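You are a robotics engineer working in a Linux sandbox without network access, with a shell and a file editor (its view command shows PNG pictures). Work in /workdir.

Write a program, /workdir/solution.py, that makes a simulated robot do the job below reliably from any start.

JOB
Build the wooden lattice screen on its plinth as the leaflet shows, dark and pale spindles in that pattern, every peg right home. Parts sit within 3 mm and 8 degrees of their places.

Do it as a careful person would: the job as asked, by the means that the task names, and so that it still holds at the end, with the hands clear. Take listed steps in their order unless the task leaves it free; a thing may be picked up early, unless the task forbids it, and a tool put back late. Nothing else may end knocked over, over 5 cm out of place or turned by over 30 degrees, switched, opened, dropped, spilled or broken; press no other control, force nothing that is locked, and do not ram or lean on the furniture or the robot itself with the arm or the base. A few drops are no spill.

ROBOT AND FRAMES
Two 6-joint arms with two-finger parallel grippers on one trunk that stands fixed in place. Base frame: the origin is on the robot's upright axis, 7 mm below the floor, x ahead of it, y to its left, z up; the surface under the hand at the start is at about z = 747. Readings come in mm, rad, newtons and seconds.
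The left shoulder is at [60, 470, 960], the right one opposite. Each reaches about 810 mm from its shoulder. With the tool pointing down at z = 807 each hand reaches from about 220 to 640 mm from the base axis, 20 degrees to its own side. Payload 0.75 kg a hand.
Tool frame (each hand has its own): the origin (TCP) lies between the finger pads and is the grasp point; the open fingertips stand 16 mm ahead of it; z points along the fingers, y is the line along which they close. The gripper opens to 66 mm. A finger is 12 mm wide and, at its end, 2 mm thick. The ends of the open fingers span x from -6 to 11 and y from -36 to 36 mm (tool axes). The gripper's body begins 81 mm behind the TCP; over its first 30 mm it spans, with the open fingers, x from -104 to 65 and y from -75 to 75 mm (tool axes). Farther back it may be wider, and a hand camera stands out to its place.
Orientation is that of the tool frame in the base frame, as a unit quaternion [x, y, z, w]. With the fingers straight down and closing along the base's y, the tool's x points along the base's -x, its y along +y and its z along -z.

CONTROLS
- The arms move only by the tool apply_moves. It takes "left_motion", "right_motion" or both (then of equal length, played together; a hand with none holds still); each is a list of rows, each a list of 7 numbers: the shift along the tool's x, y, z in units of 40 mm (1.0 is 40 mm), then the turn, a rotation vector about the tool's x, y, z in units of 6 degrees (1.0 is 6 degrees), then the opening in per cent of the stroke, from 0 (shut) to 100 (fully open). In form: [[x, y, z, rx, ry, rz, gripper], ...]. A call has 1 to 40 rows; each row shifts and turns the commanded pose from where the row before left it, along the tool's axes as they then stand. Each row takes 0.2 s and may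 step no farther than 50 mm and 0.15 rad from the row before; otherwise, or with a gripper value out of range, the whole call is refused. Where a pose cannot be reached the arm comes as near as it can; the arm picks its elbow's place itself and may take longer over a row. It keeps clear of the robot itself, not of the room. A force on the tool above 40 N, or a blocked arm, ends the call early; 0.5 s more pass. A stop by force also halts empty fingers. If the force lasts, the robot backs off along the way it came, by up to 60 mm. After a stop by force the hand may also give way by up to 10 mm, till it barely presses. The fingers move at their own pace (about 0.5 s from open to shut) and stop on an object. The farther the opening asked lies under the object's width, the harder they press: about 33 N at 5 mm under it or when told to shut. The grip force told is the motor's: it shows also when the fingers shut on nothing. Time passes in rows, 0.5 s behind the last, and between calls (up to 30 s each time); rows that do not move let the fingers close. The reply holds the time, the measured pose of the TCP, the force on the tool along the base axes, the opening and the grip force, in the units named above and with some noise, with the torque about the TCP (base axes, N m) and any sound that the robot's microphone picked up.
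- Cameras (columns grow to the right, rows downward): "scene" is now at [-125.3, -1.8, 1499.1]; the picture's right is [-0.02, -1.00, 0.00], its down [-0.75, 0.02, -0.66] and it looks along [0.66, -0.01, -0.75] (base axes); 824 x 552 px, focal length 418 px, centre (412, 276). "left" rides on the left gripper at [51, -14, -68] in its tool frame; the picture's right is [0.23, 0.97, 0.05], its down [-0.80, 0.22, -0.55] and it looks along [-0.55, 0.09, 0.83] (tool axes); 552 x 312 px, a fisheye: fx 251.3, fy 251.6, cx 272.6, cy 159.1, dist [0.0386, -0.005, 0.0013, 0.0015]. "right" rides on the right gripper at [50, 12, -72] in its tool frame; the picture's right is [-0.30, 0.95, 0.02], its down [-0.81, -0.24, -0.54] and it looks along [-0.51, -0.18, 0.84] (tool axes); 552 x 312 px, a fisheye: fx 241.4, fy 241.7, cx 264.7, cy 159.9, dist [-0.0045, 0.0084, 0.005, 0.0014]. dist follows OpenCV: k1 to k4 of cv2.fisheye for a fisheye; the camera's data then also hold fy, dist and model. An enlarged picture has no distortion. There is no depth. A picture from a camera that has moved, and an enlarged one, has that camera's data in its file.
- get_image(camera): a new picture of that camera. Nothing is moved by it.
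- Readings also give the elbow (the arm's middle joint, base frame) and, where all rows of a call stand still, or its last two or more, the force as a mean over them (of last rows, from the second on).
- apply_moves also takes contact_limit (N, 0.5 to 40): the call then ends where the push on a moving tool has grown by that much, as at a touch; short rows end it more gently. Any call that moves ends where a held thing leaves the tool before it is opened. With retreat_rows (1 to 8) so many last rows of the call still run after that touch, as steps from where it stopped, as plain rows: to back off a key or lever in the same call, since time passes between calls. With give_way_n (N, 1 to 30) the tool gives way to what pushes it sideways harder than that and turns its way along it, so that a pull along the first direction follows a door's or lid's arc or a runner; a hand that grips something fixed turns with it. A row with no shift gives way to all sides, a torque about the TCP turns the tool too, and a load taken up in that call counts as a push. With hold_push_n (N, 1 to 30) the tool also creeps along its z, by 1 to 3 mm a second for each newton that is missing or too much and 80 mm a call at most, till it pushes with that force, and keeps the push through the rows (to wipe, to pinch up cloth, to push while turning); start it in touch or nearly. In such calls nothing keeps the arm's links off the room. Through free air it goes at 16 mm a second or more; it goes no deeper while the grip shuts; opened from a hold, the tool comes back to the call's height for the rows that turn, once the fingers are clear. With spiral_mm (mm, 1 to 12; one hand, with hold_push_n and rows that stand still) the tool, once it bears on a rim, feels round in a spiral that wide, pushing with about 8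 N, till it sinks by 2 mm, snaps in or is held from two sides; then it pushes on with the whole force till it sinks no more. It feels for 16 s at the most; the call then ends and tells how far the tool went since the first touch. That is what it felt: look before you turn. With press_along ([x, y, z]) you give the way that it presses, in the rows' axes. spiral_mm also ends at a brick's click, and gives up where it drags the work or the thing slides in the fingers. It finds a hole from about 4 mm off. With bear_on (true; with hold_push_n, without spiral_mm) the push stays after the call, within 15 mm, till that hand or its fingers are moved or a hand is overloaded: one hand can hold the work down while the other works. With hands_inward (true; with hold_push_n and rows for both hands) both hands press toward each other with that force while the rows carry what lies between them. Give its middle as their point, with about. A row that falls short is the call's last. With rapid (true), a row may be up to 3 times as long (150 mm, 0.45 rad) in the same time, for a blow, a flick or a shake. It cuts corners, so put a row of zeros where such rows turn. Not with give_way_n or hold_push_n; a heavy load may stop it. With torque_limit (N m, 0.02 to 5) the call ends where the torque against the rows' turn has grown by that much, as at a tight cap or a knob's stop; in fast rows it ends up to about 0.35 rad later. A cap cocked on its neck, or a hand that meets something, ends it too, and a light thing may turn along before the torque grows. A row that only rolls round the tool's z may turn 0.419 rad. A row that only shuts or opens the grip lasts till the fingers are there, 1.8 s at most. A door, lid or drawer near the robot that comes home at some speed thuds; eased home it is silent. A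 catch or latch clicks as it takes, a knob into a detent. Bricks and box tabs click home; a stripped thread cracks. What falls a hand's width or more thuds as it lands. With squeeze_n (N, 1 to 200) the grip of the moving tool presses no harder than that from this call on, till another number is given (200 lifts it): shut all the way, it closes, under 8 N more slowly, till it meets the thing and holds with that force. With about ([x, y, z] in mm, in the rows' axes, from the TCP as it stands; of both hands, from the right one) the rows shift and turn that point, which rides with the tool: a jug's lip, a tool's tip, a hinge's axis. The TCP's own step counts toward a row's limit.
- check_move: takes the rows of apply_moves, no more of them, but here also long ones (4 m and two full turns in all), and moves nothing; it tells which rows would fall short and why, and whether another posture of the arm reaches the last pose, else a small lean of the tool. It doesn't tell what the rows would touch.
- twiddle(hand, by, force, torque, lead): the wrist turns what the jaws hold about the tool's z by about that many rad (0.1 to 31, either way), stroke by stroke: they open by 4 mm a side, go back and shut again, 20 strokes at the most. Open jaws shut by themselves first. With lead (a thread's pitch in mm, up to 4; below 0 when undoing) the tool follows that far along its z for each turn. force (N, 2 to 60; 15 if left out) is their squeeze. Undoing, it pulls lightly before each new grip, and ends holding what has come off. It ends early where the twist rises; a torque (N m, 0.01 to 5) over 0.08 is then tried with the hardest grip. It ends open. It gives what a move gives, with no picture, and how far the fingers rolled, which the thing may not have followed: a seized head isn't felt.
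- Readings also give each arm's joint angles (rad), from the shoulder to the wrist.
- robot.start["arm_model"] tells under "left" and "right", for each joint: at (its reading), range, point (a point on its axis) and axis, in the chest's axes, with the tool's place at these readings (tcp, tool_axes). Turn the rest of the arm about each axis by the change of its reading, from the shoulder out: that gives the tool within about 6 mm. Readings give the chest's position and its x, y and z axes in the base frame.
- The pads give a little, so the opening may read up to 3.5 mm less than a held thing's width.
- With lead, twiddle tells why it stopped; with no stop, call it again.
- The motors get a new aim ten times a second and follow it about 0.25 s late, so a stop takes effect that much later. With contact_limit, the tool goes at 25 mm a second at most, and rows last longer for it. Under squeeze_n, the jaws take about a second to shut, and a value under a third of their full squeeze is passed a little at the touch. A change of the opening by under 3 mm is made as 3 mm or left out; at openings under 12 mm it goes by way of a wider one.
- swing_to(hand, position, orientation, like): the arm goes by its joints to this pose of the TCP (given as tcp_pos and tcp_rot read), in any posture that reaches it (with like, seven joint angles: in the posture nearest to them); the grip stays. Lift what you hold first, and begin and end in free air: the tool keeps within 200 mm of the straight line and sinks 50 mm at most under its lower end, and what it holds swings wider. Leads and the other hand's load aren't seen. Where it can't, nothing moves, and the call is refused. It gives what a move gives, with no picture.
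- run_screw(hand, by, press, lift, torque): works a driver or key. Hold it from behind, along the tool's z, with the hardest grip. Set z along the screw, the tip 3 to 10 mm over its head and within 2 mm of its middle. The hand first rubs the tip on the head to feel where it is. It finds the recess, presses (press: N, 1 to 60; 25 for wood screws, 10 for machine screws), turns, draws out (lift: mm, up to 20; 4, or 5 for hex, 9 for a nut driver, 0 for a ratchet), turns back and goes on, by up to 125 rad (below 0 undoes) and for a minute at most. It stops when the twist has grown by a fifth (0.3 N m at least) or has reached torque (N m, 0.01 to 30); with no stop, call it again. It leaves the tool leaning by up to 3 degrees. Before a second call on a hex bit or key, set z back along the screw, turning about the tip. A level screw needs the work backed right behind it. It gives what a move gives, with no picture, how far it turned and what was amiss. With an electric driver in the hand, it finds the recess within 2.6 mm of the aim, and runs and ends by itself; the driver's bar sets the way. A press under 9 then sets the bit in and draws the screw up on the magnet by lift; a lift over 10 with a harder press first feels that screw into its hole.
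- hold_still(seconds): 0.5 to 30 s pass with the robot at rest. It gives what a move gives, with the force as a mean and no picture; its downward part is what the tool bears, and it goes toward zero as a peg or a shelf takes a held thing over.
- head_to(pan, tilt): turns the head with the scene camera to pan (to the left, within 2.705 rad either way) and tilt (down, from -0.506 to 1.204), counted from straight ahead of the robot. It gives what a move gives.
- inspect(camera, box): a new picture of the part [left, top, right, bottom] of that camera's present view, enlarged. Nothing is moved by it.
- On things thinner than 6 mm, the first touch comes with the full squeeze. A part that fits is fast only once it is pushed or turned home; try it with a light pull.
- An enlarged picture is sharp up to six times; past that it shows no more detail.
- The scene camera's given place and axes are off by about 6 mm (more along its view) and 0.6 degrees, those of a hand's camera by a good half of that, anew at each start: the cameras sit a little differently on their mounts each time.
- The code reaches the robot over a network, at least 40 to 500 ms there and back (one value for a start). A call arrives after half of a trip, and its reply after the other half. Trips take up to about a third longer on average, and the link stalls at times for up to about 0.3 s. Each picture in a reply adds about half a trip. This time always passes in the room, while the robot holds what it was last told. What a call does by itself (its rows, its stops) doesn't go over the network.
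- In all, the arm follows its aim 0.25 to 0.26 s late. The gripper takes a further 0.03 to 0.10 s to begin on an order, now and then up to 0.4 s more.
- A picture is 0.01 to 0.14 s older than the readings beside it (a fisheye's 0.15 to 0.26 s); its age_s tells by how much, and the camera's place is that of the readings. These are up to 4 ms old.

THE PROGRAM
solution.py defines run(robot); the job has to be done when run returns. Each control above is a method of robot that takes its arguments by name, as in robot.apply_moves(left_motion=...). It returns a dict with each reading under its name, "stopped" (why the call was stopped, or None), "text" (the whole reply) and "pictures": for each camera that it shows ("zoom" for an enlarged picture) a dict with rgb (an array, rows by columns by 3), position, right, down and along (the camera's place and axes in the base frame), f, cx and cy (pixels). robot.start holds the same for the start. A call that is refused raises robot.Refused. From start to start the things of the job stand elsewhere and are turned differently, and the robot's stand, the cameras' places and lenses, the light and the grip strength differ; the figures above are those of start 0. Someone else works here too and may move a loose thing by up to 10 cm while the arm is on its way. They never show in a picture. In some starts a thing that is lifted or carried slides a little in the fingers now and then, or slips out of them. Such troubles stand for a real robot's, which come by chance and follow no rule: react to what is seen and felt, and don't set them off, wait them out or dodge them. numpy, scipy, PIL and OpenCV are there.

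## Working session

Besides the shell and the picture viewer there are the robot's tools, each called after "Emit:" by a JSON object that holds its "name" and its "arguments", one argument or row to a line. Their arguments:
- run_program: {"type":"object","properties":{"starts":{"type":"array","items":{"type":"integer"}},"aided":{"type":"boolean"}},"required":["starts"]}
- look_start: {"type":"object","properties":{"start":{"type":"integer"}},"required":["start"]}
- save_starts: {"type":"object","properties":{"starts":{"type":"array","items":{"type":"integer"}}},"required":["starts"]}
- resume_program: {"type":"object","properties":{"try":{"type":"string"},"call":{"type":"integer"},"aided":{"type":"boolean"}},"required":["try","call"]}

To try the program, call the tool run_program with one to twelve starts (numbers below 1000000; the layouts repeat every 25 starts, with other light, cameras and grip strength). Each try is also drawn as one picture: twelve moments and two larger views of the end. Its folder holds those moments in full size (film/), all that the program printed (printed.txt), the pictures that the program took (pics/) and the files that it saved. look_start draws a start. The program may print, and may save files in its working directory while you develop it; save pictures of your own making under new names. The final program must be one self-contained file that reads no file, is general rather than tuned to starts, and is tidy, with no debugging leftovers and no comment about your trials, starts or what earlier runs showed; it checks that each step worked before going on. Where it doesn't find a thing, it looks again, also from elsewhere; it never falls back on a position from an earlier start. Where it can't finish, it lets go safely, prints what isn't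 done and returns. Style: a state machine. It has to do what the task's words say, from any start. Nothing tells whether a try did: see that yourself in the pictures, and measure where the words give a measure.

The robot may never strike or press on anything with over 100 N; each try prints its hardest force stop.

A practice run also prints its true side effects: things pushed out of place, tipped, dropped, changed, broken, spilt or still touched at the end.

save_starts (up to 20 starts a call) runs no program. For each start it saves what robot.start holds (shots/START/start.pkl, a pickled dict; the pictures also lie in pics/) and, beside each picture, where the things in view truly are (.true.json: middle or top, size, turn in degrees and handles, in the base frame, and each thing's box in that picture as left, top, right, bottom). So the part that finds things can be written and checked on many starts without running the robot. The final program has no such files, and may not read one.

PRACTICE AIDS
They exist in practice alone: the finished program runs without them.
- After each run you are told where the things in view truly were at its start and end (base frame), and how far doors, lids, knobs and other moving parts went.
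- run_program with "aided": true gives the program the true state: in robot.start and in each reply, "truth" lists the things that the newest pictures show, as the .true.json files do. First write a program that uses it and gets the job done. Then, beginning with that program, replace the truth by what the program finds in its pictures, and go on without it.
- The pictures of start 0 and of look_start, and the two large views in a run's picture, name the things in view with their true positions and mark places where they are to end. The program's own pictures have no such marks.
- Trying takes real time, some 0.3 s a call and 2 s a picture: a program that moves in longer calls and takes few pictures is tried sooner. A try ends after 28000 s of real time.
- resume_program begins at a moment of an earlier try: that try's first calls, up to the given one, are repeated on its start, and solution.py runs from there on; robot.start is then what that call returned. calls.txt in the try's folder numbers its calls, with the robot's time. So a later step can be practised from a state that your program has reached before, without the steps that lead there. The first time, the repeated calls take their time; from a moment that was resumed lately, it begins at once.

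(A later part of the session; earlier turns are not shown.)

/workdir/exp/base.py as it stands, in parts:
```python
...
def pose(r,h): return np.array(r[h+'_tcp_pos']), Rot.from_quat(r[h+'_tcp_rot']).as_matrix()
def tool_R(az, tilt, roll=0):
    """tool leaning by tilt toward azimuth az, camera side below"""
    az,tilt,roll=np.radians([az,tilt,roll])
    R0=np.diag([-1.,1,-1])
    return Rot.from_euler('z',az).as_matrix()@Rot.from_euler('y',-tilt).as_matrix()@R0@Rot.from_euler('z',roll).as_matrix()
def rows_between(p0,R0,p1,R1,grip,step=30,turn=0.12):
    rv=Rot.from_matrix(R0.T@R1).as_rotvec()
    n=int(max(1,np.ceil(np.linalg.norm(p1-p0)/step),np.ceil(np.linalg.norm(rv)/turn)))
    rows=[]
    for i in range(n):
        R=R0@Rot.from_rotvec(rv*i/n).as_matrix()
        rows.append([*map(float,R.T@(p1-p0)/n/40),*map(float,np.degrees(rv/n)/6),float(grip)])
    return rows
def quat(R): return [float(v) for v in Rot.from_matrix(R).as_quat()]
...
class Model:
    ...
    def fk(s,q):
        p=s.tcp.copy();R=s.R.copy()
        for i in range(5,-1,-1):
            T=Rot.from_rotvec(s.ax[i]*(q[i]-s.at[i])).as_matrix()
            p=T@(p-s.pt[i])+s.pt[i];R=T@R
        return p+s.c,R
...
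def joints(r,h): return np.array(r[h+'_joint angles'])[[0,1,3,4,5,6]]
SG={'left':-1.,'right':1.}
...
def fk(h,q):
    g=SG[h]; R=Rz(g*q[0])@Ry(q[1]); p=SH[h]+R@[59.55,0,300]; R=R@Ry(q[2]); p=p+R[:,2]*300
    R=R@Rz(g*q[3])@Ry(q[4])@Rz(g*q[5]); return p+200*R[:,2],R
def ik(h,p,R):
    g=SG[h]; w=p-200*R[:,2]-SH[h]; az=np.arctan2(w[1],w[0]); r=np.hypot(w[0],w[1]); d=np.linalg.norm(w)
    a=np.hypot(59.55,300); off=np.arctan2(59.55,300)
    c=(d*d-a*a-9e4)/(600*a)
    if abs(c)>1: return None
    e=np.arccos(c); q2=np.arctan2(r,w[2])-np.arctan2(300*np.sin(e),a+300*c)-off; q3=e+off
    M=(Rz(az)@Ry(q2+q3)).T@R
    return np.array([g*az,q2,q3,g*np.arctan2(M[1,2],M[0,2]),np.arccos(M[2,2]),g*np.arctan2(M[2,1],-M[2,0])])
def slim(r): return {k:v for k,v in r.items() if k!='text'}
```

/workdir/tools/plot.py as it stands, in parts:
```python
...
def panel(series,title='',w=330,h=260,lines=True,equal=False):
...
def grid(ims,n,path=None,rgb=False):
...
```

View /workdir/tmp/a.png

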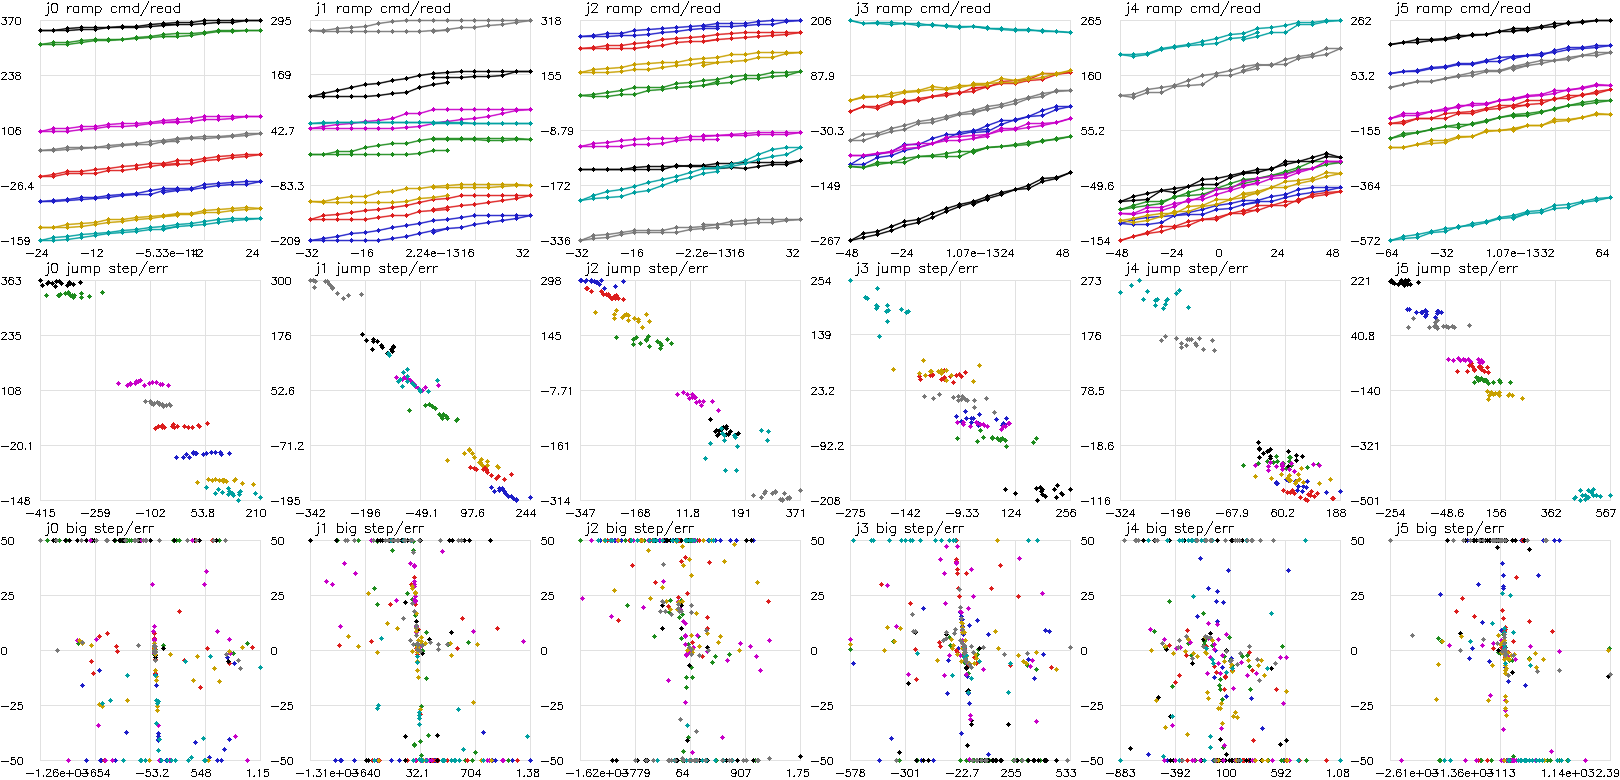

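```bash
cd /workdir; cat > tools/a2.py <<'EOF'
exec(open('exp/base.py').read())
np.set_printoptions(precision=1,suppress=True,linewidth=200)
for s in (0,):
    log=pickle.load(open(f'runs/005_start{s}/log.pkl','rb'))
    for h in ('left',):
        n=0
        for t,c,r in log:
            if t in('pose','up','over'):
                p,R=pose(r,h); q=ik(h,*c[h]); n+=1
                if n<36: print(t,p-c[h][0],np.degrees(Rot.from_matrix(R@c[h][1].T).as_rotvec()),None if q is None else (1e3*(joints(r,h)-q)).round(),None if q is None else q,r['clock'],[k for k in r if not k.startswith(('left','right','chest','head','pict','truth','clock','stopped'))])
        print(r.keys())
EOF
python3 tools/a2.py
```

```text
up [ 0.3 -0.4 -1.9] [ 0.   1.  -0.1] [ 2. 12. -1.  0.  6.  1.] [-0.1 -0.6  2.1 -0.   1.6 -0.1] 5.8 []
over [-3.9 11.9 -9.5] [1.3 1.4 2.9] None None 10.5 []
pose [-6.9 15.9 -5.2] [1.  1.2 2.7] [ -6. -55. 116.  -2. -48.  25.] [ 0.8  0.8  1.   0.4  1.  -1.5] 13.0 []
up [ -5.9  12.3 -11.6] [1.2 1.5 2.4] None None 15.7 []
over [-21.2  12.3 -10.4] [0.6 2.1 2.3] [ -9. -59.  92. -20.  -4.  34.] [ 0.2  0.   1.7  0.3  1.1 -0.7] 19.0 []
pose [-22.1  13.1  -8.4] [0.8 2.  2.5] [ -9. -62.  89. -24.  -0.  39.] [ 0.2  0.   1.7  0.3  1.  -0.7] 21.4 []
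up [-23.   12.5 -14. ] [0.8 2.5 2.3] [-11. -59. 102. -20.  -8.  34.] [ 0.2  0.   1.7  0.3  1.1 -0.7] 23.9 []
over [ -6.3  14.2 -14.2] [1.6 1.6 2.5] None None 27.2 []
pose [ -6.   15.2 -24.1] [2.4 1.9 2.7] [ -3. -37. 139.  -6. -36.  54.] [ 1.   0.8  0.7 -0.3  1.4  0.5] 28.9 []
up [ -6.4  13.4 -10.1] [1.  1.1 2.7] None None 30.6 []
over [-21.5  12.1  -4.5] [0.6 1.4 2.5] [-16. -62.  70. -13.  15.  30.] [ 0.2 -0.2  1.8  0.1  1.2 -0. ] 34.1 []
pose [-23.8  12.2  -5.4] [0.6 1.8 2.5] [-16. -63.  73. -12.  22.  29.] [ 0.2 -0.2  1.8  0.1  1.2 -0. ] 35.8 []
up [-23.8  12.2  -8. ] [0.6 1.8 2.5] [-16. -63.  82. -12.  13.  28.] [ 0.2 -0.2  1.8  0.1  1.2 -0. ] 37.4 []
over [ -4.7  54.5 -10. ] [0.4 0.8 8.1] None None 41.0 []
pose [-4.9 52.1 -5.5] [-0.1  0.4  7.8] [ -41. -219.  431.   -5. -206.   98.] [ 1.   0.9  0.7 -0.   1.4 -0.1] 43.5 []
up [ -6.6  52.2 -12.1] [0.6 0.8 7.8] None None 46.1 []
over [-63.2  49.9 -11.3] [-0.5  1.1  7.8] [-140. -227.  218.   13.   27.   -4.] [ 0.2 -0.3  1.9  0.   1.2 -0.8] 50.6 []
pose [-64.5  50.1 -10.1] [-0.6  1.   7.8] [-140. -232.  220.   14.   28.   -4.] [ 0.2 -0.3  2.   0.   1.1 -0.8] 52.5 []
up [-64.9  50.8 -15.5] [-0.6  1.4  7.8] [-144. -227.  232.   15.   22.   -8.] [ 0.2 -0.3  1.9  0.   1.2 -0.8] 54.4 []
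over [-24.2  68.8 -11.3] [0.1 1.  7.7] [ -45. -211.  356.  -53.  -86.  147.] [ 0.8  0.5  1.  -0.4  1.2  0. ] 57.5 []
pose [-24.3  66.4  -7.1] [-0.2  0.6  8. ] [ -38. -141.  281. -146.  -60.  254.] [ 0.8  0.6  1.5 -0.6  0.6  0.4] 59.9 []
up [-23.   66.  -25.2] [1.1 1.7 7.6] [ -41. -185.  359.  -60.  -92.  152.] [ 0.8  0.5  1.  -0.4  1.2  0. ] 62.4 []
over [-61.7  60.8 -15.8] [-0.4  1.1  8.1] [-140. -213.  293.    9.  -61.    0.] [ 0.2  0.   1.5 -0.   1.3 -0.5] 65.5 []
pose [-64.8  60.9 -12.2] [-0.5  0.9  8.1] [-140. -219.  291.    9.  -55.   -1.] [ 0.2  0.1  1.6 -0.   1.2 -0.5] 67.4 []
up [-65.6  61.  -19.8] [-0.3  1.9  8.1] [-140. -217.  309.    9.  -61.    0.] [ 0.2  0.   1.5 -0.   1.3 -0.5] 69.3 []
over [-13.4  65.8 -11.9] [0.1 0.6 7.7] [ -64. -331.  608.   -4. -273.  -16.] [ 0.7  0.7  0.5  0.3  1.5 -0.1] 72.5 []
pose [-12.7  64.7  -6.4] [-0.2  0.5  8. ] [ -64. -241.  430.   11. -198.    9.] [ 0.7  0.7  0.9  0.3  1.2 -0.2] 74.2 []
up [-12.8  63.5 -17.5] [0.2 1.3 7.7] [ -64. -319.  605.    1. -273.  -14.] [ 0.7  0.7  0.5  0.3  1.5 -0.1] 75.8 []
over [-54.9  63.5 -15.2] [-0.8  1.3  8. ] [-135. -210.  299.   19.  -66.   -5.] [ 0.2  0.1  1.5  0.1  1.3 -0.4] 78.9 []
pose [-57.5  64.1  -9.8] [-0.6  0.8  8.2] [-131. -218.  294.   14.  -64.    1.] [ 0.2  0.1  1.6  0.1  1.1 -0.5] 81.1 []
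up [-58.   63.5 -20.4] [-0.5  1.9  7.7] [-133. -212.  315.   17.  -71.   -6.] [ 0.2  0.1  1.5  0.1  1.3 -0.4] 83.4 []
over [-11.5  69.9 -11.6] [0.1 0.8 7.7] None None 86.7 []
pose [-10.1  69.7  -7. ] [-0.3  0.6  8.2] [ -55. -231.  438.  -56. -191.  135.] [ 0.8  0.8  0.8 -0.1  1.   0.7] 88.7 []
up [-10.   68.2 -22.8] [0.8 1.4 8.2] None None 90.8 []
over [-55.9  36.8  -8. ] [-0.8  0.3  8.1] [ -37. -223.  189.    7.   36.  102.] [ 0.5 -0.4  1.9 -0.   1.5 -0.1] 94.2 []
dict_keys(['stopped', 'clock', 'left_tcp_pos', 'left_tcp_rot', 'left_ft_force', 'left_mean force', 'left_moment', 'left_opening', 'left_finger_force', 'left_joint angles', 'left_elbow', 'right_tcp_pos', 'right_tcp_rot', 'right_ft_force', 'right_mean force', 'right_moment', 'right_opening', 'right_finger_force', 'right_joint angles', 'right_elbow', "left joints allow a turn about the tool's z of", "right joints allow a turn about the tool's z of", 'chest position', 'chest axes', 'head pan, tilt', 'truth', 'pictures'])
```

```bash
cd /workdir; cat >> exp/base.py <<'EOF'
def joint_rows(h,q0,q1,grip):
    n=int(max(1,np.ceil(np.abs(q1-q0).sum()/0.14),np.ceil(np.abs(q1-q0)[:3].sum()/0.06)))
    rows=[]
    for i in range(n): rows+=rows_between(*fk(h,q0+(q1-q0)*i/n),*fk(h,q0+(q1-q0)*(i+1)/n),grip,48,.145)
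    return rows
EOF
cat exp/base.py > solution.py; cat >> solution.py <<'EOF'
def run(robot):
    log=[]
    H=('left','right')
    cmd={}
    for h in H:
        P=(np.array([250,-SG[h]*480,1100.]),tool_R(0,0)); cmd[h]=ik(h,*P)
        robot.swing_to(hand=h,position=P[0].tolist(),orientation=quat(P[1]))
    def go(tg,tag,grip=100,still=0):
        rows={h:joint_rows(h,cmd[h],tg[h],grip) for h in tg}
        n=max(len(v) for v in rows.values())+still
        for h in tg: rows[h]+=[[0,0,0,0,0,0,grip]]*(n-len(rows[h])); cmd[h]=tg[h]
        r=robot.apply_moves(**{h+'_motion':v for h,v in rows.items()})
        log.append((tag,dict(cmd),slim(r)))
        return r
    rng=np.random.default_rng(0)
    for i,(x,y,z,az,tl) in enumerate([(300,400,1050,15,0),(420,280,1050,28,15),(490,100,1000,40,22)]):
        q0={h:ik(h,np.array([x,-SG[h]*y,z]),tool_R(SG[h]*az,tl)) for h in H}
        go(q0,'over')
        for d in list(range(1,7))+list(range(5,-7,-1))+list(range(-5,2)):
            go({h:q0[h]+d*np.array([.003,.005,.005,.006,.006,.008]) for h in H},f'ramp{i}')
        for k in range(14):
            go({h:q0[h]+rng.uniform(-1,1,6)*(.025 if k<7 else .05) for h in H},f'jump{i}')
            go(dict(cmd),f'rest{i}',still=2)
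    pickle.dump(log,open('log.pkl','wb'))
EOF
cat > tools/a1.py <<'EOF'
exec(open('exp/base.py').read())
from plot import *
np.set_printoptions(precision=1,suppress=True,linewidth=200)
ims=[]
logs=[pickle.load(open(f'runs/006_start{s}/log.pkl','rb')) for s in (0,3,5)]
for i in (0,1,2):
  S=[[] for _ in range(6)];T=[[] for _ in range(6)];U=[[] for _ in range(6)]
  for log in logs:
    for h in ('left','right'):
        L=np.array([(c[h],joints(r,h)) for t,c,r in log if t==f'ramp{i}']); q0=L[-2,0]
        for j in range(6): S[j].append((1e3*(L[:,0,j]-q0[j]),1e3*(L[:,1,j]-L[:,0,j])))
        L=np.array([(c[h],joints(r,h)) for t,c,r in log if t==f'rest{i}'])
        M=np.array([(c[h],joints(r,h)) for t,c,r in log if t==f'jump{i}'])
        for j in range(6): T[j].append((1e3*(L[1:,1,j]-L[:-1,1,j]),1e3*(L[1:,1,j]-L[1:,0,j])))
        if i==2: print('creep',1e3*np.abs(L-M)[:,1].mean(0),1e3*np.abs(L-M)[:,1].max(0))
  if i!=1: ims+=[panel(S[j],f'j{j} ramp cmd/err',270,220) for j in range(6)]+[panel(T[j],f'j{j} moved/err',270,220,lines=False) for j in range(6)]
grid(ims,6,'tmp/a.png')
EOF
```

```text
(no output)
```

Emit:
{"name": "run_program", "arguments": {
  "starts": [0,3,5],
  "aided": true
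}}

```text
start 0: the program ran to its end; ended at 178 s after 164 calls; force stops 0; side effects: none; picture: runs/006_start0/film.png
truly, at the start (base frame, mm): screen plinth middle [482.0, -7.0, 768.0], turned -71.0 degrees; grooved stile middle [370.0, 269.0, 857.0], turned -106.0 degrees; grooved stile middle [433.0, -358.0, 857.0], turned 70.0 degrees; dark spindle middle [384.0, -278.0, 784.0], turned 18.0 degrees; pale spindle middle [264.0, 327.0, 784.0], turned -90.0 degrees; pale spindle middle [399.0, 386.0, 784.0], turned -135.0 degrees; dark spindle middle [575.0, -252.0, 767.0], turned 9.0 degrees; turned bar middle [319.0, -167.0, 766.0], turned 95.0 degrees; pale spindle middle [440.0, -401.0, 784.0], turned -112.0 degrees; dark spindle middle [277.0, 270.0, 784.0], turned 31.0 degrees; dark spindle middle [478.0, -262.0, 784.0], turned -96.0 degrees; pale spindle middle [483.0, 256.0, 784.0], turned 171.0 degrees; turned bar middle [369.0, -30.0, 766.0], turned -79.0 degrees; dark spindle middle [552.0, -251.0, 784.0], turned -52.0 degrees; pale spindle middle [406.0, 247.0, 784.0], turned -174.0 degrees; pale spindle middle [601.0, -390.0, 784.0], turned 99.0 degrees
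truly, at the end (base frame, mm): screen plinth middle [482.0, -7.0, 768.0], turned -71.0 degrees; grooved stile middle [370.0, 269.0, 857.0], turned -106.0 degrees; grooved stile middle [433.0, -358.0, 857.0], turned 70.0 degrees; dark spindle middle [384.0, -278.0, 784.0], turned 18.0 degrees; pale spindle middle [264.0, 327.0, 784.0], turned -90.0 degrees; pale spindle middle [399.0, 386.0, 784.0], turned -135.0 degrees; dark spindle middle [575.0, -252.0, 767.0], turned 9.0 degrees; turned bar middle [319.0, -167.0, 766.0], turned 95.0 degrees; pale spindle middle [440.0, -401.0, 784.0], turned -112.0 degrees; dark spindle middle [277.0, 270.0, 784.0], turned 31.0 degrees; dark spindle middle [478.0, -262.0, 784.0], turned -96.0 degrees; pale spindle middle [483.0, 256.0, 784.0], turned 171.0 degrees; turned bar middle [369.0, -30.0, 766.0], turned -79.0 degrees; dark spindle middle [552.0, -251.0, 784.0], turned -52.0 degrees; pale spindle middle [406.0, 247.0, 784.0], turned -174.0 degrees; pale spindle middle [601.0, -390.0, 784.0], turned 99.0 degrees

start 3: the program ran to its end; ended at 166 s after 164 calls; force stops 0; side effects: none; picture: runs/006_start3/film.png
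truly, at the start (base frame, mm): screen plinth middle [542.0, -109.0, 757.0], turned -97.0 degrees; grooved stile middle [506.0, 193.0, 849.0], turned 155.0 degrees; grooved stile middle [377.0, -433.0, 849.0], turned -90.0 degrees; dark spindle middle [325.0, -312.0, 773.0], turned 63.0 degrees; pale spindle middle [510.0, 293.0, 773.0], turned 84.0 degrees; pale spindle middle [563.0, 327.0, 773.0], turned -135.0 degrees; dark spindle middle [519.0, -403.0, 778.0], turned 142.0 degrees; turned bar middle [376.0, -59.0, 755.0], turned 83.0 degrees; pale spindle middle [285.0, -355.0, 773.0], turned 55.0 degrees; dark spindle middle [441.0, 258.0, 773.0], turned 6.0 degrees; dark spindle middle [421.0, -335.0, 773.0], turned -43.0 degrees; pale spindle middle [629.0, 144.0, 773.0], turned 17.0 degrees; turned bar middle [441.0, -57.0, 755.0], turned 65.0 degrees; dark spindle middle [495.0, -349.0, 773.0], turned -117.0 degrees; pale spindle middle [543.0, 137.0, 759.0], turned -8.0 degrees; pale spindle middle [463.0, -504.0, 773.0], turned 180.0 degrees
truly, at the end (base frame, mm): screen plinth middle [542.0, -109.0, 757.0], turned -97.0 degrees; grooved stile middle [506.0, 193.0, 849.0], turned 155.0 degrees; grooved stile middle [377.0, -433.0, 849.0], turned -90.0 degrees; dark spindle middle [325.0, -312.0, 773.0], turned 63.0 degrees; pale spindle middle [510.0, 293.0, 773.0], turned 84.0 degrees; pale spindle middle [563.0, 327.0, 773.0], turned -135.0 degrees; dark spindle middle [519.0, -403.0, 778.0], turned 142.0 degrees; turned bar middle [376.0, -59.0, 755.0], turned 83.0 degrees; pale spindle middle [285.0, -355.0, 773.0], turned 55.0 degrees; dark spindle middle [441.0, 258.0, 773.0], turned 6.0 degrees; dark spindle middle [421.0, -335.0, 773.0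], turned -43.0 degrees; pale spindle middle [629.0, 144.0, 773.0], turned 17.0 degrees; turned bar middle [441.0, -57.0, 755.0], turned 65.0 degrees; dark spindle middle [495.0, -349.0, 773.0], turned -117.0 degrees; pale spindle middle [543.0, 137.0, 759.0], turned -8.0 degrees; pale spindle middle [463.0, -504.0, 773.0], turned 180.0 degrees

start 5: the program ran to its end; ended at 175 s after 164 calls; force stops 0; side effects: none; picture: runs/006_start5/film.png
truly, at the start (base frame, mm): screen plinth middle [491.0, 23.0, 769.0], turned -76.0 degrees; grooved stile middle [525.0, 384.0, 862.0], turned -78.0 degrees; grooved stile middle [420.0, -358.0, 862.0], turned -16.0 degrees; dark spindle middle [427.0, -251.0, 785.0], turned 80.0 degrees; pale spindle middle [341.0, 405.0, 767.0], turned -168.0 degrees; pale spindle middle [401.0, 413.0, 785.0], turned 29.0 degrees; dark spindle middle [539.0, -230.0, 767.0], turned -163.0 degrees; turned bar middle [314.0, 5.0, 767.0], turned 94.0 degrees; pale spindle middle [438.0, -409.0, 785.0], turned -1.0 degrees; dark spindle middle [287.0, 277.0, 767.0], turned 102.0 degrees; dark spindle middle [556.0, -331.0, 793.0], turned 101.0 degrees; pale spindle middle [520.0, 285.0, 785.0], turned 133.0 degrees; turned bar middle [364.0, -14.0, 767.0], turned 91.0 degrees; dark spindle middle [604.0, -187.0, 767.0], turned 30.0 degrees; pale spindle middle [380.0, 327.0, 790.0], turned 43.0 degrees; pale spindle middle [487.0, -290.0, 783.0], turned 26.0 degrees
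truly, at the end (base frame, mm): screen plinth middle [491.0, 23.0, 769.0], turned -76.0 degrees; grooved stile middle [525.0, 384.0, 862.0], turned -78.0 degrees; grooved stile middle [420.0, -358.0, 862.0], turned -16.0 degrees; dark spindle middle [427.0, -251.0, 785.0], turned 80.0 degrees; pale spindle middle [341.0, 405.0, 767.0], turned -168.0 degrees; pale spindle middle [401.0, 413.0, 785.0], turned 29.0 degrees; dark spindle middle [539.0, -230.0, 767.0], turned -163.0 degrees; turned bar middle [314.0, 5.0, 767.0], turned 94.0 degrees; pale spindle middle [438.0, -409.0, 785.0], turned -1.0 degrees; dark spindle middle [287.0, 277.0, 767.0], turned 102.0 degrees; dark spindle middle [556.0, -331.0, 793.0], turned 101.0 degrees; pale spindle middle [520.0, 285.0, 785.0], turned 133.0 degrees; turned bar middle [364.0, -14.0, 767.0], turned 91.0 degrees; dark spindle middle [604.0, -187.0, 767.0], turned 30.0 degrees; pale spindle middle [380.0, 327.0, 790.0], turned 43.0 degrees; pale spindle middle [487.0, -290.0, 783.0], turned 26.0 degrees
```

```bash
cd /workdir; rm tmp/a.png; python3 tools/a1.py
```

```text
creep [0.  0.4 0.1 0.4 0.6 0.3] [0. 4. 2. 2. 3. 2.]
creep [0.  0.6 0.6 0.7 1.4 1.1] [ 0.  4.  4.  4.  5. 11.]
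creep [0.4 0.1 0.2 0.5 1.1 0.1] [2. 2. 2. 3. 5. 2.]
creep [0.1 0.  0.6 0.3 0.4 0.2] [2. 0. 4. 2. 6. 2.]
creep [0.  0.  0.8 0.6 0.2 0. ] [0. 0. 5. 6. 3. 0.]
creep [0.1 0.1 0.6 0.7 0.6 0.3] [2. 2. 4. 2. 4. 2.]
```

View /workdir/tmp/a.png

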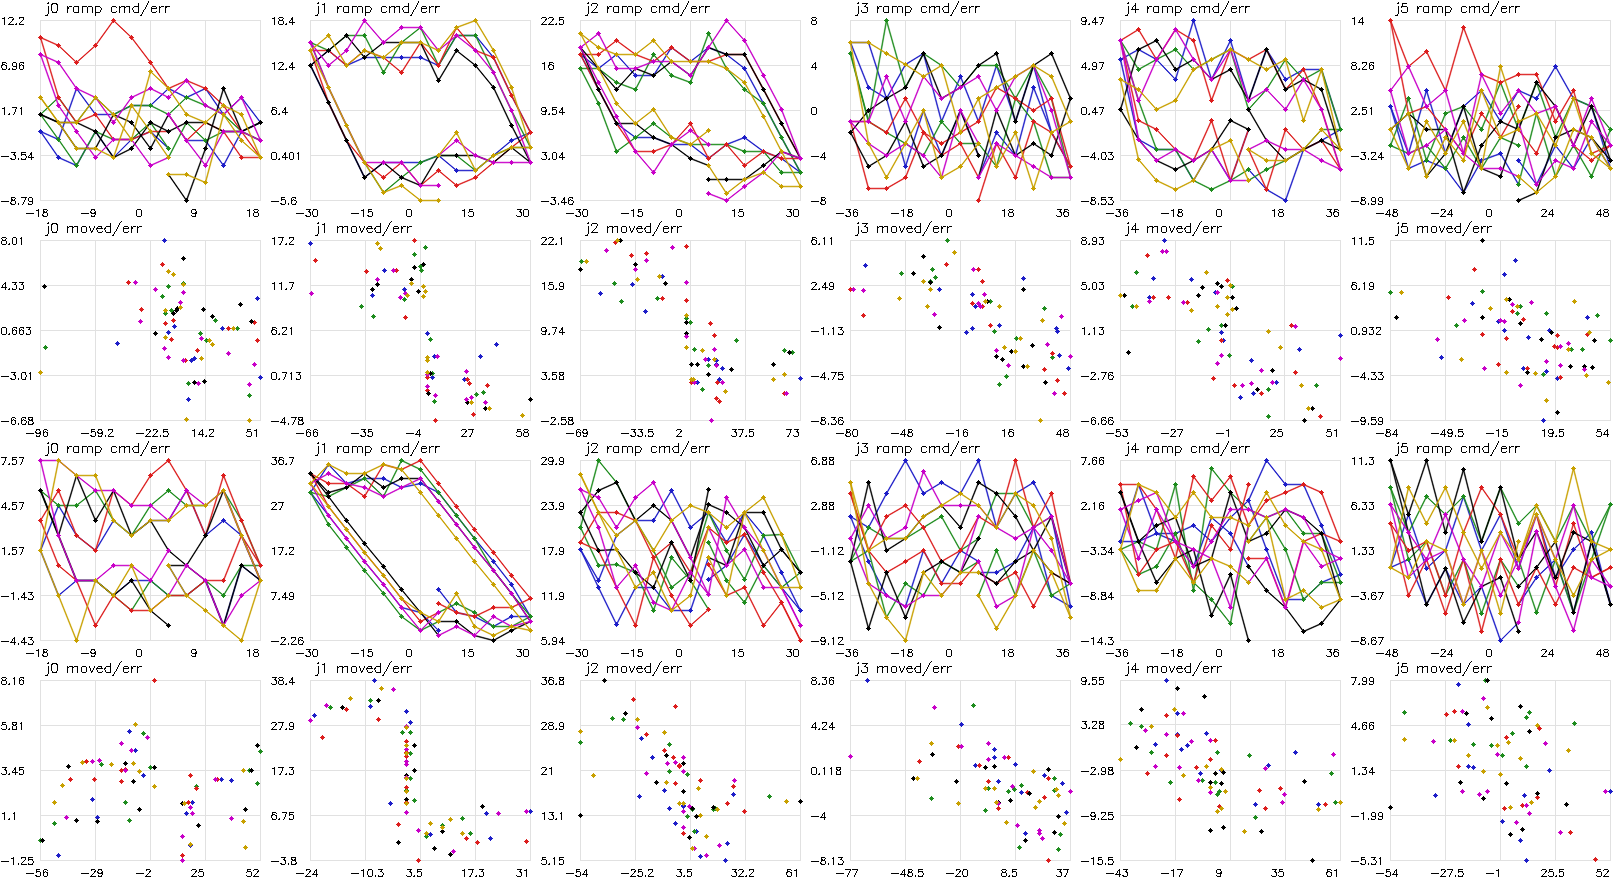

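```bash
cd /workdir; cat > tools/a2.py <<'EOF'
exec(open('exp/base.py').read())
np.set_printoptions(precision=1,suppress=True,linewidth=220)
logs=[pickle.load(open(f'runs/006_start{s}/log.pkl','rb')) for s in (0,3,5)]
for j in (0,1,2):
  for log in logs[:2]:
    for h in ('left','right'):
        L=np.array([(c[h],joints(r,h),ik(h,*pose(r,h))) for t,c,r in log if t==f'ramp1']); q0=L[-2,0]
        if h=='left' and log is logs[0]: print('cmd ',1e3*(L[:,0,j]-q0[j]))
        print(j,h[0],' ',1e3*(L[:,2,j]-L[:,0,j]))
log=logs[0]
for t,c,r in log:
    if t=='ramp1': print(r['left_tcp_pos'],r['left_elbow'],r['left_joint angles'],r['chest position'],r['chest axes'][0])
EOF
python3 tools/a2.py | head -28
```

```text
cmd  [  3.   6.   9.  12.  15.  18.  15.  12.   9.   6.   3.   0.  -3.  -6.  -9. -12. -15. -18. -15. -12.  -9.  -6.  -3.   0.   3.]
0 l   [ 1.3 -2.1 -0.   0.8 -2.9  1.4  2.2  3.1  2.9  1.7  2.2  0.3  3.8  4.   2.8  2.5  2.6  1.   1.9 -1.5 -1.7 -0.2 -2.5 -0.7  1.3]
0 r   [-1.8 -3.5 -1.1  0.4  0.5 -1.9  1.3  2.9  6.6  4.4  4.2  4.5  5.8  2.4  1.6  3.4  5.   1.8  0.1 -0.2 -0.3 -1.8  0.8 -1.2 -1.4]
0 l   [-2.2 -3.2 -2.1 -1.4 -1.  -4.9 -1.2  2.8  0.3  4.2  7.   4.9  3.2  5.5  5.7  4.   5.8  1.4  0.2 -1.9  1.5 -1.1  0.5 -1.6  0.2]
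0 r   [ 2.8  1.8 -0.7  3.1  0.4  0.4  1.3  2.2  4.9  4.   4.8  3.4  0.   1.7  3.2  6.4  1.4  3.3 -0.  -2.3  1.6 -1.8  1.8 -0.3  4.6]
cmd  [  5.  10.  15.  20.  25.  30.  25.  20.  15.  10.   5.   0.  -5. -10. -15. -20. -25. -30. -25. -20. -15. -10.  -5.   0.   5.]
1 l   [ 1.   0.5 -0.3  1.1  1.8 -0.5  7.2 11.  16.3 20.4 21.1 21.7 18.6 22.3 23.9 21.5 18.4 21.5 15.9 11.1  6.   0.9 -0.5 -1.1 -1.8]
1 r   [-0.6  0.6  3.5 -1.4 -0.2  0.2  5.6 10.1 14.6 20.8 21.6 23.8 24.5 18.8 18.8 21.1 22.1 19.7 14.4  8.9  3.7 -0.7 -3.  -2.9 -2.8]
1 l   [ 0.3  1.8  4.3  1.3 -1.  -2.   2.8  7.8 13.2 17.3 21.8 22.6 19.5 23.4 23.6 21.8 24.7 21.  16.8 11.1  6.2  2.   0.7 -2.5 -2.4]
1 r   [ 3.4  0.1  0.   2.8  0.1  0.3  9.6 15.3 19.2 19.1 24.6 25.4 24.3 24.6 21.5 25.3 24.7 22.1 14.8 10.2  5.5 -0.5  5.1 -2.2 -3.1]
cmd  [  5.  10.  15.  20.  25.  30.  25.  20.  15.  10.   5.   0.  -5. -10. -15. -20. -25. -30. -25. -20. -15. -10.  -5.   0.   5.]
2 l   [15.7 10.1  5.5  4.5  4.1 10.5 13.7 20.3 19.7 18.  20.1 18.1 17.8 16.2 16.4 19.3 21.2 16.3 11.6 10.3  8.9  8.4  9.6 12.5 10.5]
2 r   [12.1  5.4  4.  10.  10.5  8.3 14.2 18.3 17.4 18.1 21.1 16.6 15.2 19.2 23.5 19.4 20.5 24.  19.4 14.9  9.6  9.5 12.7 11.6 11.4]
2 l   [10.3  3.5 -0.6  3.1  7.2  6.1 14.8 13.  15.5 17.5 19.3 18.5 14.9 18.  15.9 18.9 15.5 19.1 13.1 13.  12.2  8.1  7.8 13.9 12.7]
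2 r   [ 9.1  5.1  4.4  1.5  5.7  6.3 10.5 14.3 10.3 14.7 15.3 13.4 16.1 17.8 19.2 14.6 16.  17.4 13.8 10.1 10.1  8.7  3.6  9.  12.4]
[415.2, 280.9, 1040.2] [111.0, 442.9, 1260.0] [0.489, -0.005, 0.0, 1.662, 0.0, 1.255, 0.003] [-0.1, 0.1, 960.2] [1.0, 0.0, 0.0]
[413.5, 278.4, 1038.4] [112.1, 442.0, 1260.0] [0.489, -0.002, 0.0, 1.662, 0.016, 1.258, 0.007] [-0.1, 0.1, 960.2] [1.0, 0.0, 0.0]
[411.8, 276.9, 1036.4] [112.9, 441.0, 1260.0] [0.494, 0.002, 0.0, 1.662, 0.016, 1.265, 0.021] [-0.1, 0.1, 960.2] [1.0, 0.0, 0.0]
[408.8, 276.2, 1032.1] [115.0, 440.0, 1258.9] [0.497, 0.009, 0.0, 1.667, 0.019, 1.272, 0.023] [-0.1, 0.1, 960.2] [1.0, 0.0, 0.0]
[406.3, 274.8, 1028.2] [116.1, 440.0, 1259.0] [0.497, 0.014, 0.0, 1.672, 0.031, 1.278, 0.031] [-0.1, 0.1, 960.2] [1.0, 0.0, 0.0]
[402.1, 274.0, 1023.2] [117.0, 438.9, 1258.9] [0.504, 0.017, 0.0, 1.682, 0.031, 1.283, 0.044] [-0.1, 0.1, 960.2] [1.0, 0.0, 0.0]
[402.6, 273.9, 1022.7] [117.0, 438.9, 1258.9] [0.501, 0.019, 0.0, 1.682, 0.037, 1.281, 0.033] [-0.1, 0.1, 960.2] [1.0, 0.0, 0.0]
[404.0, 275.3, 1022.8] [117.0, 438.9, 1258.9] [0.499, 0.019, 0.0, 1.681, 0.031, 1.278, 0.031] [-0.1, 0.1, 960.2] [1.0, 0.0, 0.0]
[407.1, 275.9, 1024.7] [117.0, 438.9, 1258.9] [0.497, 0.019, 0.0, 1.677, 0.026, 1.271, 0.021] [-0.1, 0.1, 960.2] [1.0, 0.0, 0.0]
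[410.5, 278.2, 1027.3] [118.0, 439.0, 1259.2] [0.492, 0.019, 0.0, 1.669, 0.017, 1.271, 0.017] [-0.1, 0.1, 960.2] [1.0, 0.0, 0.0]
[413.0, 278.6, 1030.3] [116.9, 439.8, 1259.0] [0.49, 0.016, 0.0, 1.665, 0.014, 1.262, 0.005] [-0.1, 0.1, 960.2] [1.0, 0.0, 0.0]
[416.7, 279.5, 1034.8] [115.0, 441.2, 1259.0] [0.487, 0.01, 0.0, 1.658, 0.009, 1.255, -0.007] [-0.1, 0.1, 960.2] [1.0, 0.0, 0.0]
[419.6, 280.3, 1040.3] [113.0, 442.0, 1259.9] [0.487, 0.002, 0.0, 1.655, -0.002, 1.244, -0.007] [-0.1, 0.1, 960.2] [1.0, 0.0, 0.0]
```

```bash
cd /workdir
cat > exp/cam.py <<'EOF'
import numpy as np, cv2
from scipy.spatial.transform import Rotation as Rot
class Cam:
    def __init__(s,d):
        s.rgb=d.get('rgb'); s.p=np.array(d['position'],float)
        u,_,v=np.linalg.svd(np.array([d['right'],d['down'],d['along']]).T); s.R=u@v
        s.f=np.array([d['f'],d.get('fy',d['f'])]); s.c=np.array([d['cx'],d['cy']],float)
        s.k=np.array(d['dist']) if d.get('model')=='fisheye' else None
    def pix(s,X):
        if s.k is None: return s.c+s.f*X[...,:2]/np.maximum(X[...,2:],1e-3)
        r=np.hypot(X[...,0],X[...,1])+1e-9; t=np.arctan2(r,X[...,2]); t2=t*t; k=s.k
        return s.c+s.f*X[...,:2]*(t*(1+t2*(k[0]+t2*(k[1]+t2*(k[2]+t2*k[3]))))/r)[...,None]
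    def proj(s,P): return s.pix((np.asarray(P)-s.p)@s.R)
    def ray0(s,u):
        m=(np.asarray(u,float)-s.c)/s.f
        if s.k is None:
            d=np.concatenate([m,np.ones_like(m[...,:1])],-1); return d/np.linalg.norm(d,axis=-1,keepdims=True)
        td=np.hypot(m[...,0],m[...,1])+1e-12; t=td.copy(); k=s.k
        for _ in range(8):
            t2=t*t; t-=(t*(1+t2*(k[0]+t2*(k[1]+t2*(k[2]+t2*k[3]))))-td)/(1+t2*(3*k[0]+t2*(5*k[1]+t2*(7*k[2]+t2*9*k[3]))))
        return np.concatenate([m*(np.sin(t)/td)[...,None],np.cos(t)[...,None]],-1)
    def ray(s,u): return s.ray0(u)@s.R.T
    def on_z(s,u,z):
        d=s.ray(u); return s.p+d*((z-s.p[2])/d[...,2])[...,None]
    def ortho(s,z,x0,x1,y0,y1,res,img=None):
        X,Y=np.meshgrid(np.arange(x1,x0,-res),np.arange(y1,y0,-res),indexing='ij')
        u=s.proj(np.stack([X,Y,np.full_like(X,z)],-1)).astype(np.float32)
        return cv2.remap(s.rgb if img is None else img,u[...,0],u[...,1],cv2.INTER_LINEAR)
EOF
cat > tools/a3.py <<'EOF'
exec(open('exp/base.py').read());exec(open('exp/cam.py').read())
from plot import *
log=pickle.load(open('runs/005_start3/log.pkl','rb'))
M=[Cam(r['pictures']['zoom']) for t,c,r in log if t=='mosaic']
C=[Cam(list(r['pictures'].values())[0]) for t,c,r in log if t=='cal']
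print(M[1].f,[round(c.p[2]) for c in C])
box=(745.,300.,700.,-350.,150.,1.0)
grid([M[1].ortho(*box),C[0].ortho(*box),C[0].rgb,C[3].rgb],2,'tmp/a.png',rgb=True)
EOF
python3 tools/a3.py
```

```text
[1711.4 1711.4] [1012, 1103, 1084, 964, 966, 1103, 1111, 902, 1025, 1084, 1092, 1024, 920, 1078, 1096, 1007, 941, 1087, 1067, 966, 910, 1108, 1095, 961, 914, 1072, 1108, 962]
```

View /workdir/tmp/a.png

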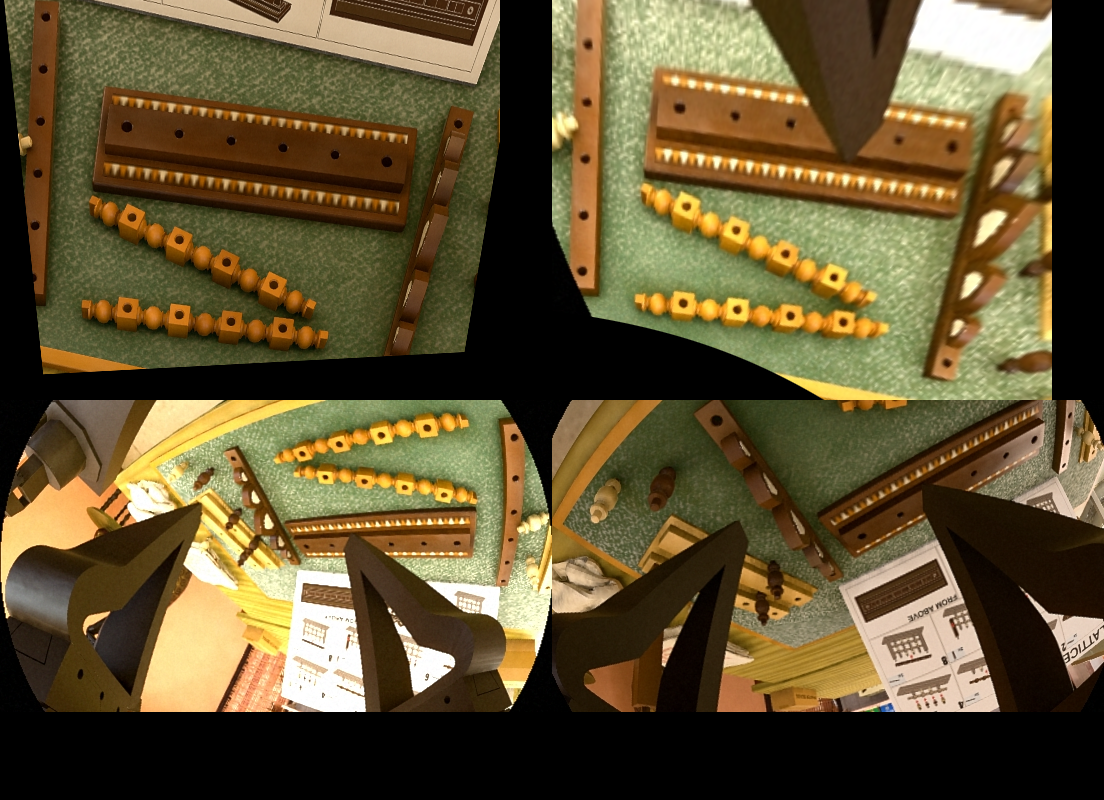

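```bash
cd /workdir; cat > tools/a3.py <<'EOF'
exec(open('exp/base.py').read());exec(open('exp/cam.py').read())
from plot import *
log=pickle.load(open('runs/005_start3/log.pkl','rb'))
M=[Cam(r['pictures']['zoom']) for t,c,r in log if t=='mosaic']
C=[Cam(list(r['pictures'].values())[0]) for t,c,r in log if t=='cal']
box=(745.,200.,800.,-600.,400.,1.0)
def feat(cam):
    im=cam.ortho(*box).astype(np.float32)+4
    L=np.log(im); b=cv2.GaussianBlur(L,(0,0),1)
    m=((b[...,1]-b[...,0]>-0.02)&(im[...,1]>25)&(b[...,1]-b[...,2]>0.1)).astype(np.uint8)
    m=cv2.erode(cv2.morphologyEx(m,cv2.MORPH_CLOSE,np.ones((5,5))),np.ones((7,7))).astype(np.float32)
    g=L.mean(2)
    G=lambda a,s:cv2.GaussianBlur(a*m,(0,0),s)/(cv2.GaussianBlur(m,(0,0),s)+1e-4)
    d=(G(g,.8)-G(g,3))*m
    return d/np.sqrt(G(d*d,6)+1e-5),m
F=[feat(c) for c in M]; ref=sum(f for f,m in F)/np.maximum(1,sum(m for f,m in F))
ims=[np.clip(128+50*ref,0,255).astype(np.uint8)]
for k in (0,3,7):
    f,m=feat(C[k]); v=cv2.cvtColor(np.clip(128+30*f,0,255).astype(np.uint8),8)
    for i in range(50,500,24):
        for j in range(50,900,24):
            if m[i:i+40,j:j+40].mean()<.6: continue
            s=cv2.matchTemplate(ref[i-50:i+90,j-50:j+90],f[i:i+40,j:j+40],cv2.TM_CCORR)/m[i:i+40,j:j+40].sum()
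            _,mx,_,l=cv2.minMaxLoc(s)
            cv2.line(v,(j+20,i+20),(j+20+l[0]-50,i+20+l[1]-50),(0,255,0) if mx>.45 else (0,255,255) if mx>.3 else (0,0,255),1); cv2.circle(v,(j+20,i+20),2,(255,0,0),-1)
    ims.append(v)
W=grid(ims,2);cv2.imwrite('tmp/a.png',cv2.resize(W,None,fx=.75,fy=.75,interpolation=cv2.INTER_AREA))
EOF
python3 tools/a3.py
```

```text
(no output)
```

View /workdir/tmp/a.png

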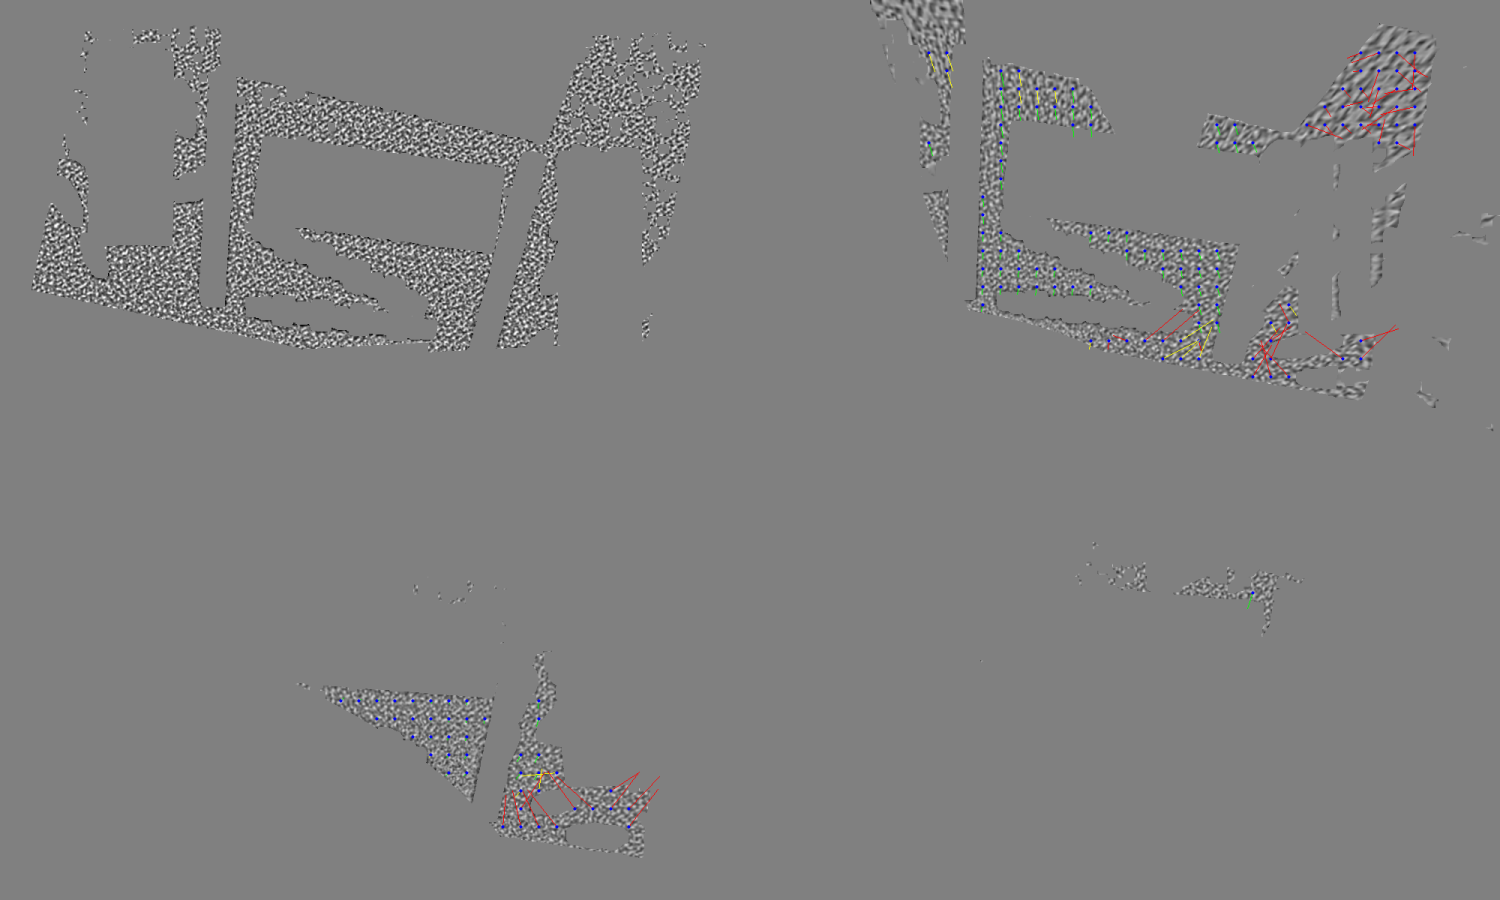

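```bash
cd /workdir; cat > tools/a4.py <<'EOF'
exec(open('exp/base.py').read());exec(open('exp/cam.py').read())
from plot import *
from scipy import ndimage as ndi
np.set_printoptions(precision=2,suppress=True,linewidth=220)
ims=[]
for s in (0,3,5,12):
    log=pickle.load(open(f'runs/005_start{s}/log.pkl','rb'))
    pl=[t for t in log[0][2]['truth'] if 'plinth' in t['name']][0]; z=pl['foot_top_z'][0]
    M=[Cam(r['pictures']['zoom']) for t,c,r in log if t=='mosaic']
    box=(z,150.,850.,-700.,550.,1.0)
    def feat(cam):
        im=cam.ortho(*box).astype(np.float32)+4
        L=np.log(im); b=cv2.GaussianBlur(L,(0,0),1.5)
        m=((b[...,1]-b[...,0]>-0.08)&(im[...,1]>25)&(im[...,1]<170)&(b[...,1]-b[...,2]>0.1)).astype(np.uint8)
        m=cv2.erode(cv2.morphologyEx(m,cv2.MORPH_CLOSE,np.ones((5,5))),np.ones((7,7))).astype(np.float32)
        g=L.mean(2)
        G=lambda a,s:cv2.GaussianBlur(a*m,(0,0),s)/(cv2.GaussianBlur(m,(0,0),s)+1e-4)
        d=(G(g,.8)-G(g,3))*m
        return d/np.sqrt(G(d*d,6)+1e-5),m
    F=[feat(c) for c in M]; ref=sum(f for f,m in F)/np.maximum(1,sum(m for f,m in F)); m=(sum(m for f,m in F)>0)*1.
    ac=lambda a:np.fft.fftshift(np.fft.irfft2(np.abs(np.fft.rfft2(a,(1024,2048)))**2))[512-130:512+131,1024-130:1024+131]
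    A=ac(ref)/ac(m)
    pk=np.argwhere((A==ndi.maximum_filter(A,9))&(A>.15))
    print(s,z,pl['size'],[(int(i-130),int(j-130),round(float(np.hypot(i-130,j-130)),1),round(float(A[i,j]),2)) for i,j in pk if i>=130][:12])
    ims.append(np.clip(128+300*A,0,255).astype(np.uint8))
grid(ims,4,'tmp/a.png')
EOF
python3 tools/a4.py
```

```text
0 757.0 [302.0, 94.0, 23.0] [(0, -33, 33.0, 0.16), (0, 0, 0.0, 0.97), (0, 33, 33.0, 0.16), (1, -67, 67.0, 0.16), (1, -9, 9.1, 0.16), (1, 24, 24.0, 0.17), (2, -76, 76.0, 0.15), (2, -51, 51.0, 0.16), (2, 56, 56.0, 0.16), (2, 98, 98.0, 0.15), (3, -110, 110.0, 0.16), (3, 39, 39.1, 0.15)]
3 745.0 [314.0, 98.0, 24.0] [(0, -123, 123.0, 0.17), (0, 0, 0.0, 0.97), (0, 123, 123.0, 0.17), (1, 35, 35.0, 0.17), (2, -77, 77.0, 0.17), (2, -64, 64.0, 0.17), (2, -52, 52.0, 0.17), (2, 9, 9.2, 0.19), (2, 58, 58.0, 0.18), (2, 95, 95.0, 0.16), (2, 107, 107.0, 0.16), (3, -103, 103.0, 0.17)]
5 757.0 [316.0, 99.0, 24.0] [(0, -85, 85.0, 0.16), (0, 0, 0.0, 0.97), (0, 85, 85.0, 0.16), (1, -9, 9.1, 0.18), (2, -78, 78.0, 0.16), (2, -69, 69.0, 0.17), (2, -19, 19.1, 0.17), (2, 41, 41.0, 0.16), (2, 58, 58.0, 0.17), (2, 92, 92.0, 0.16), (2, 100, 100.0, 0.15), (3, -53, 53.1, 0.16)]
12 756.0 [302.0, 94.0, 23.0] [(0, 0, 0.0, 0.97), (1, -50, 50.0, 0.16), (1, -38, 38.0, 0.17), (1, 23, 23.0, 0.17), (1, 59, 59.0, 0.17), (1, 71, 71.0, 0.16), (1, 95, 95.0, 0.17), (1, 107, 107.0, 0.17), (2, -124, 124.0, 0.17), (2, 9, 9.2, 0.18), (3, -77, 77.1, 0.18), (3, -65, 65.1, 0.17)]
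```

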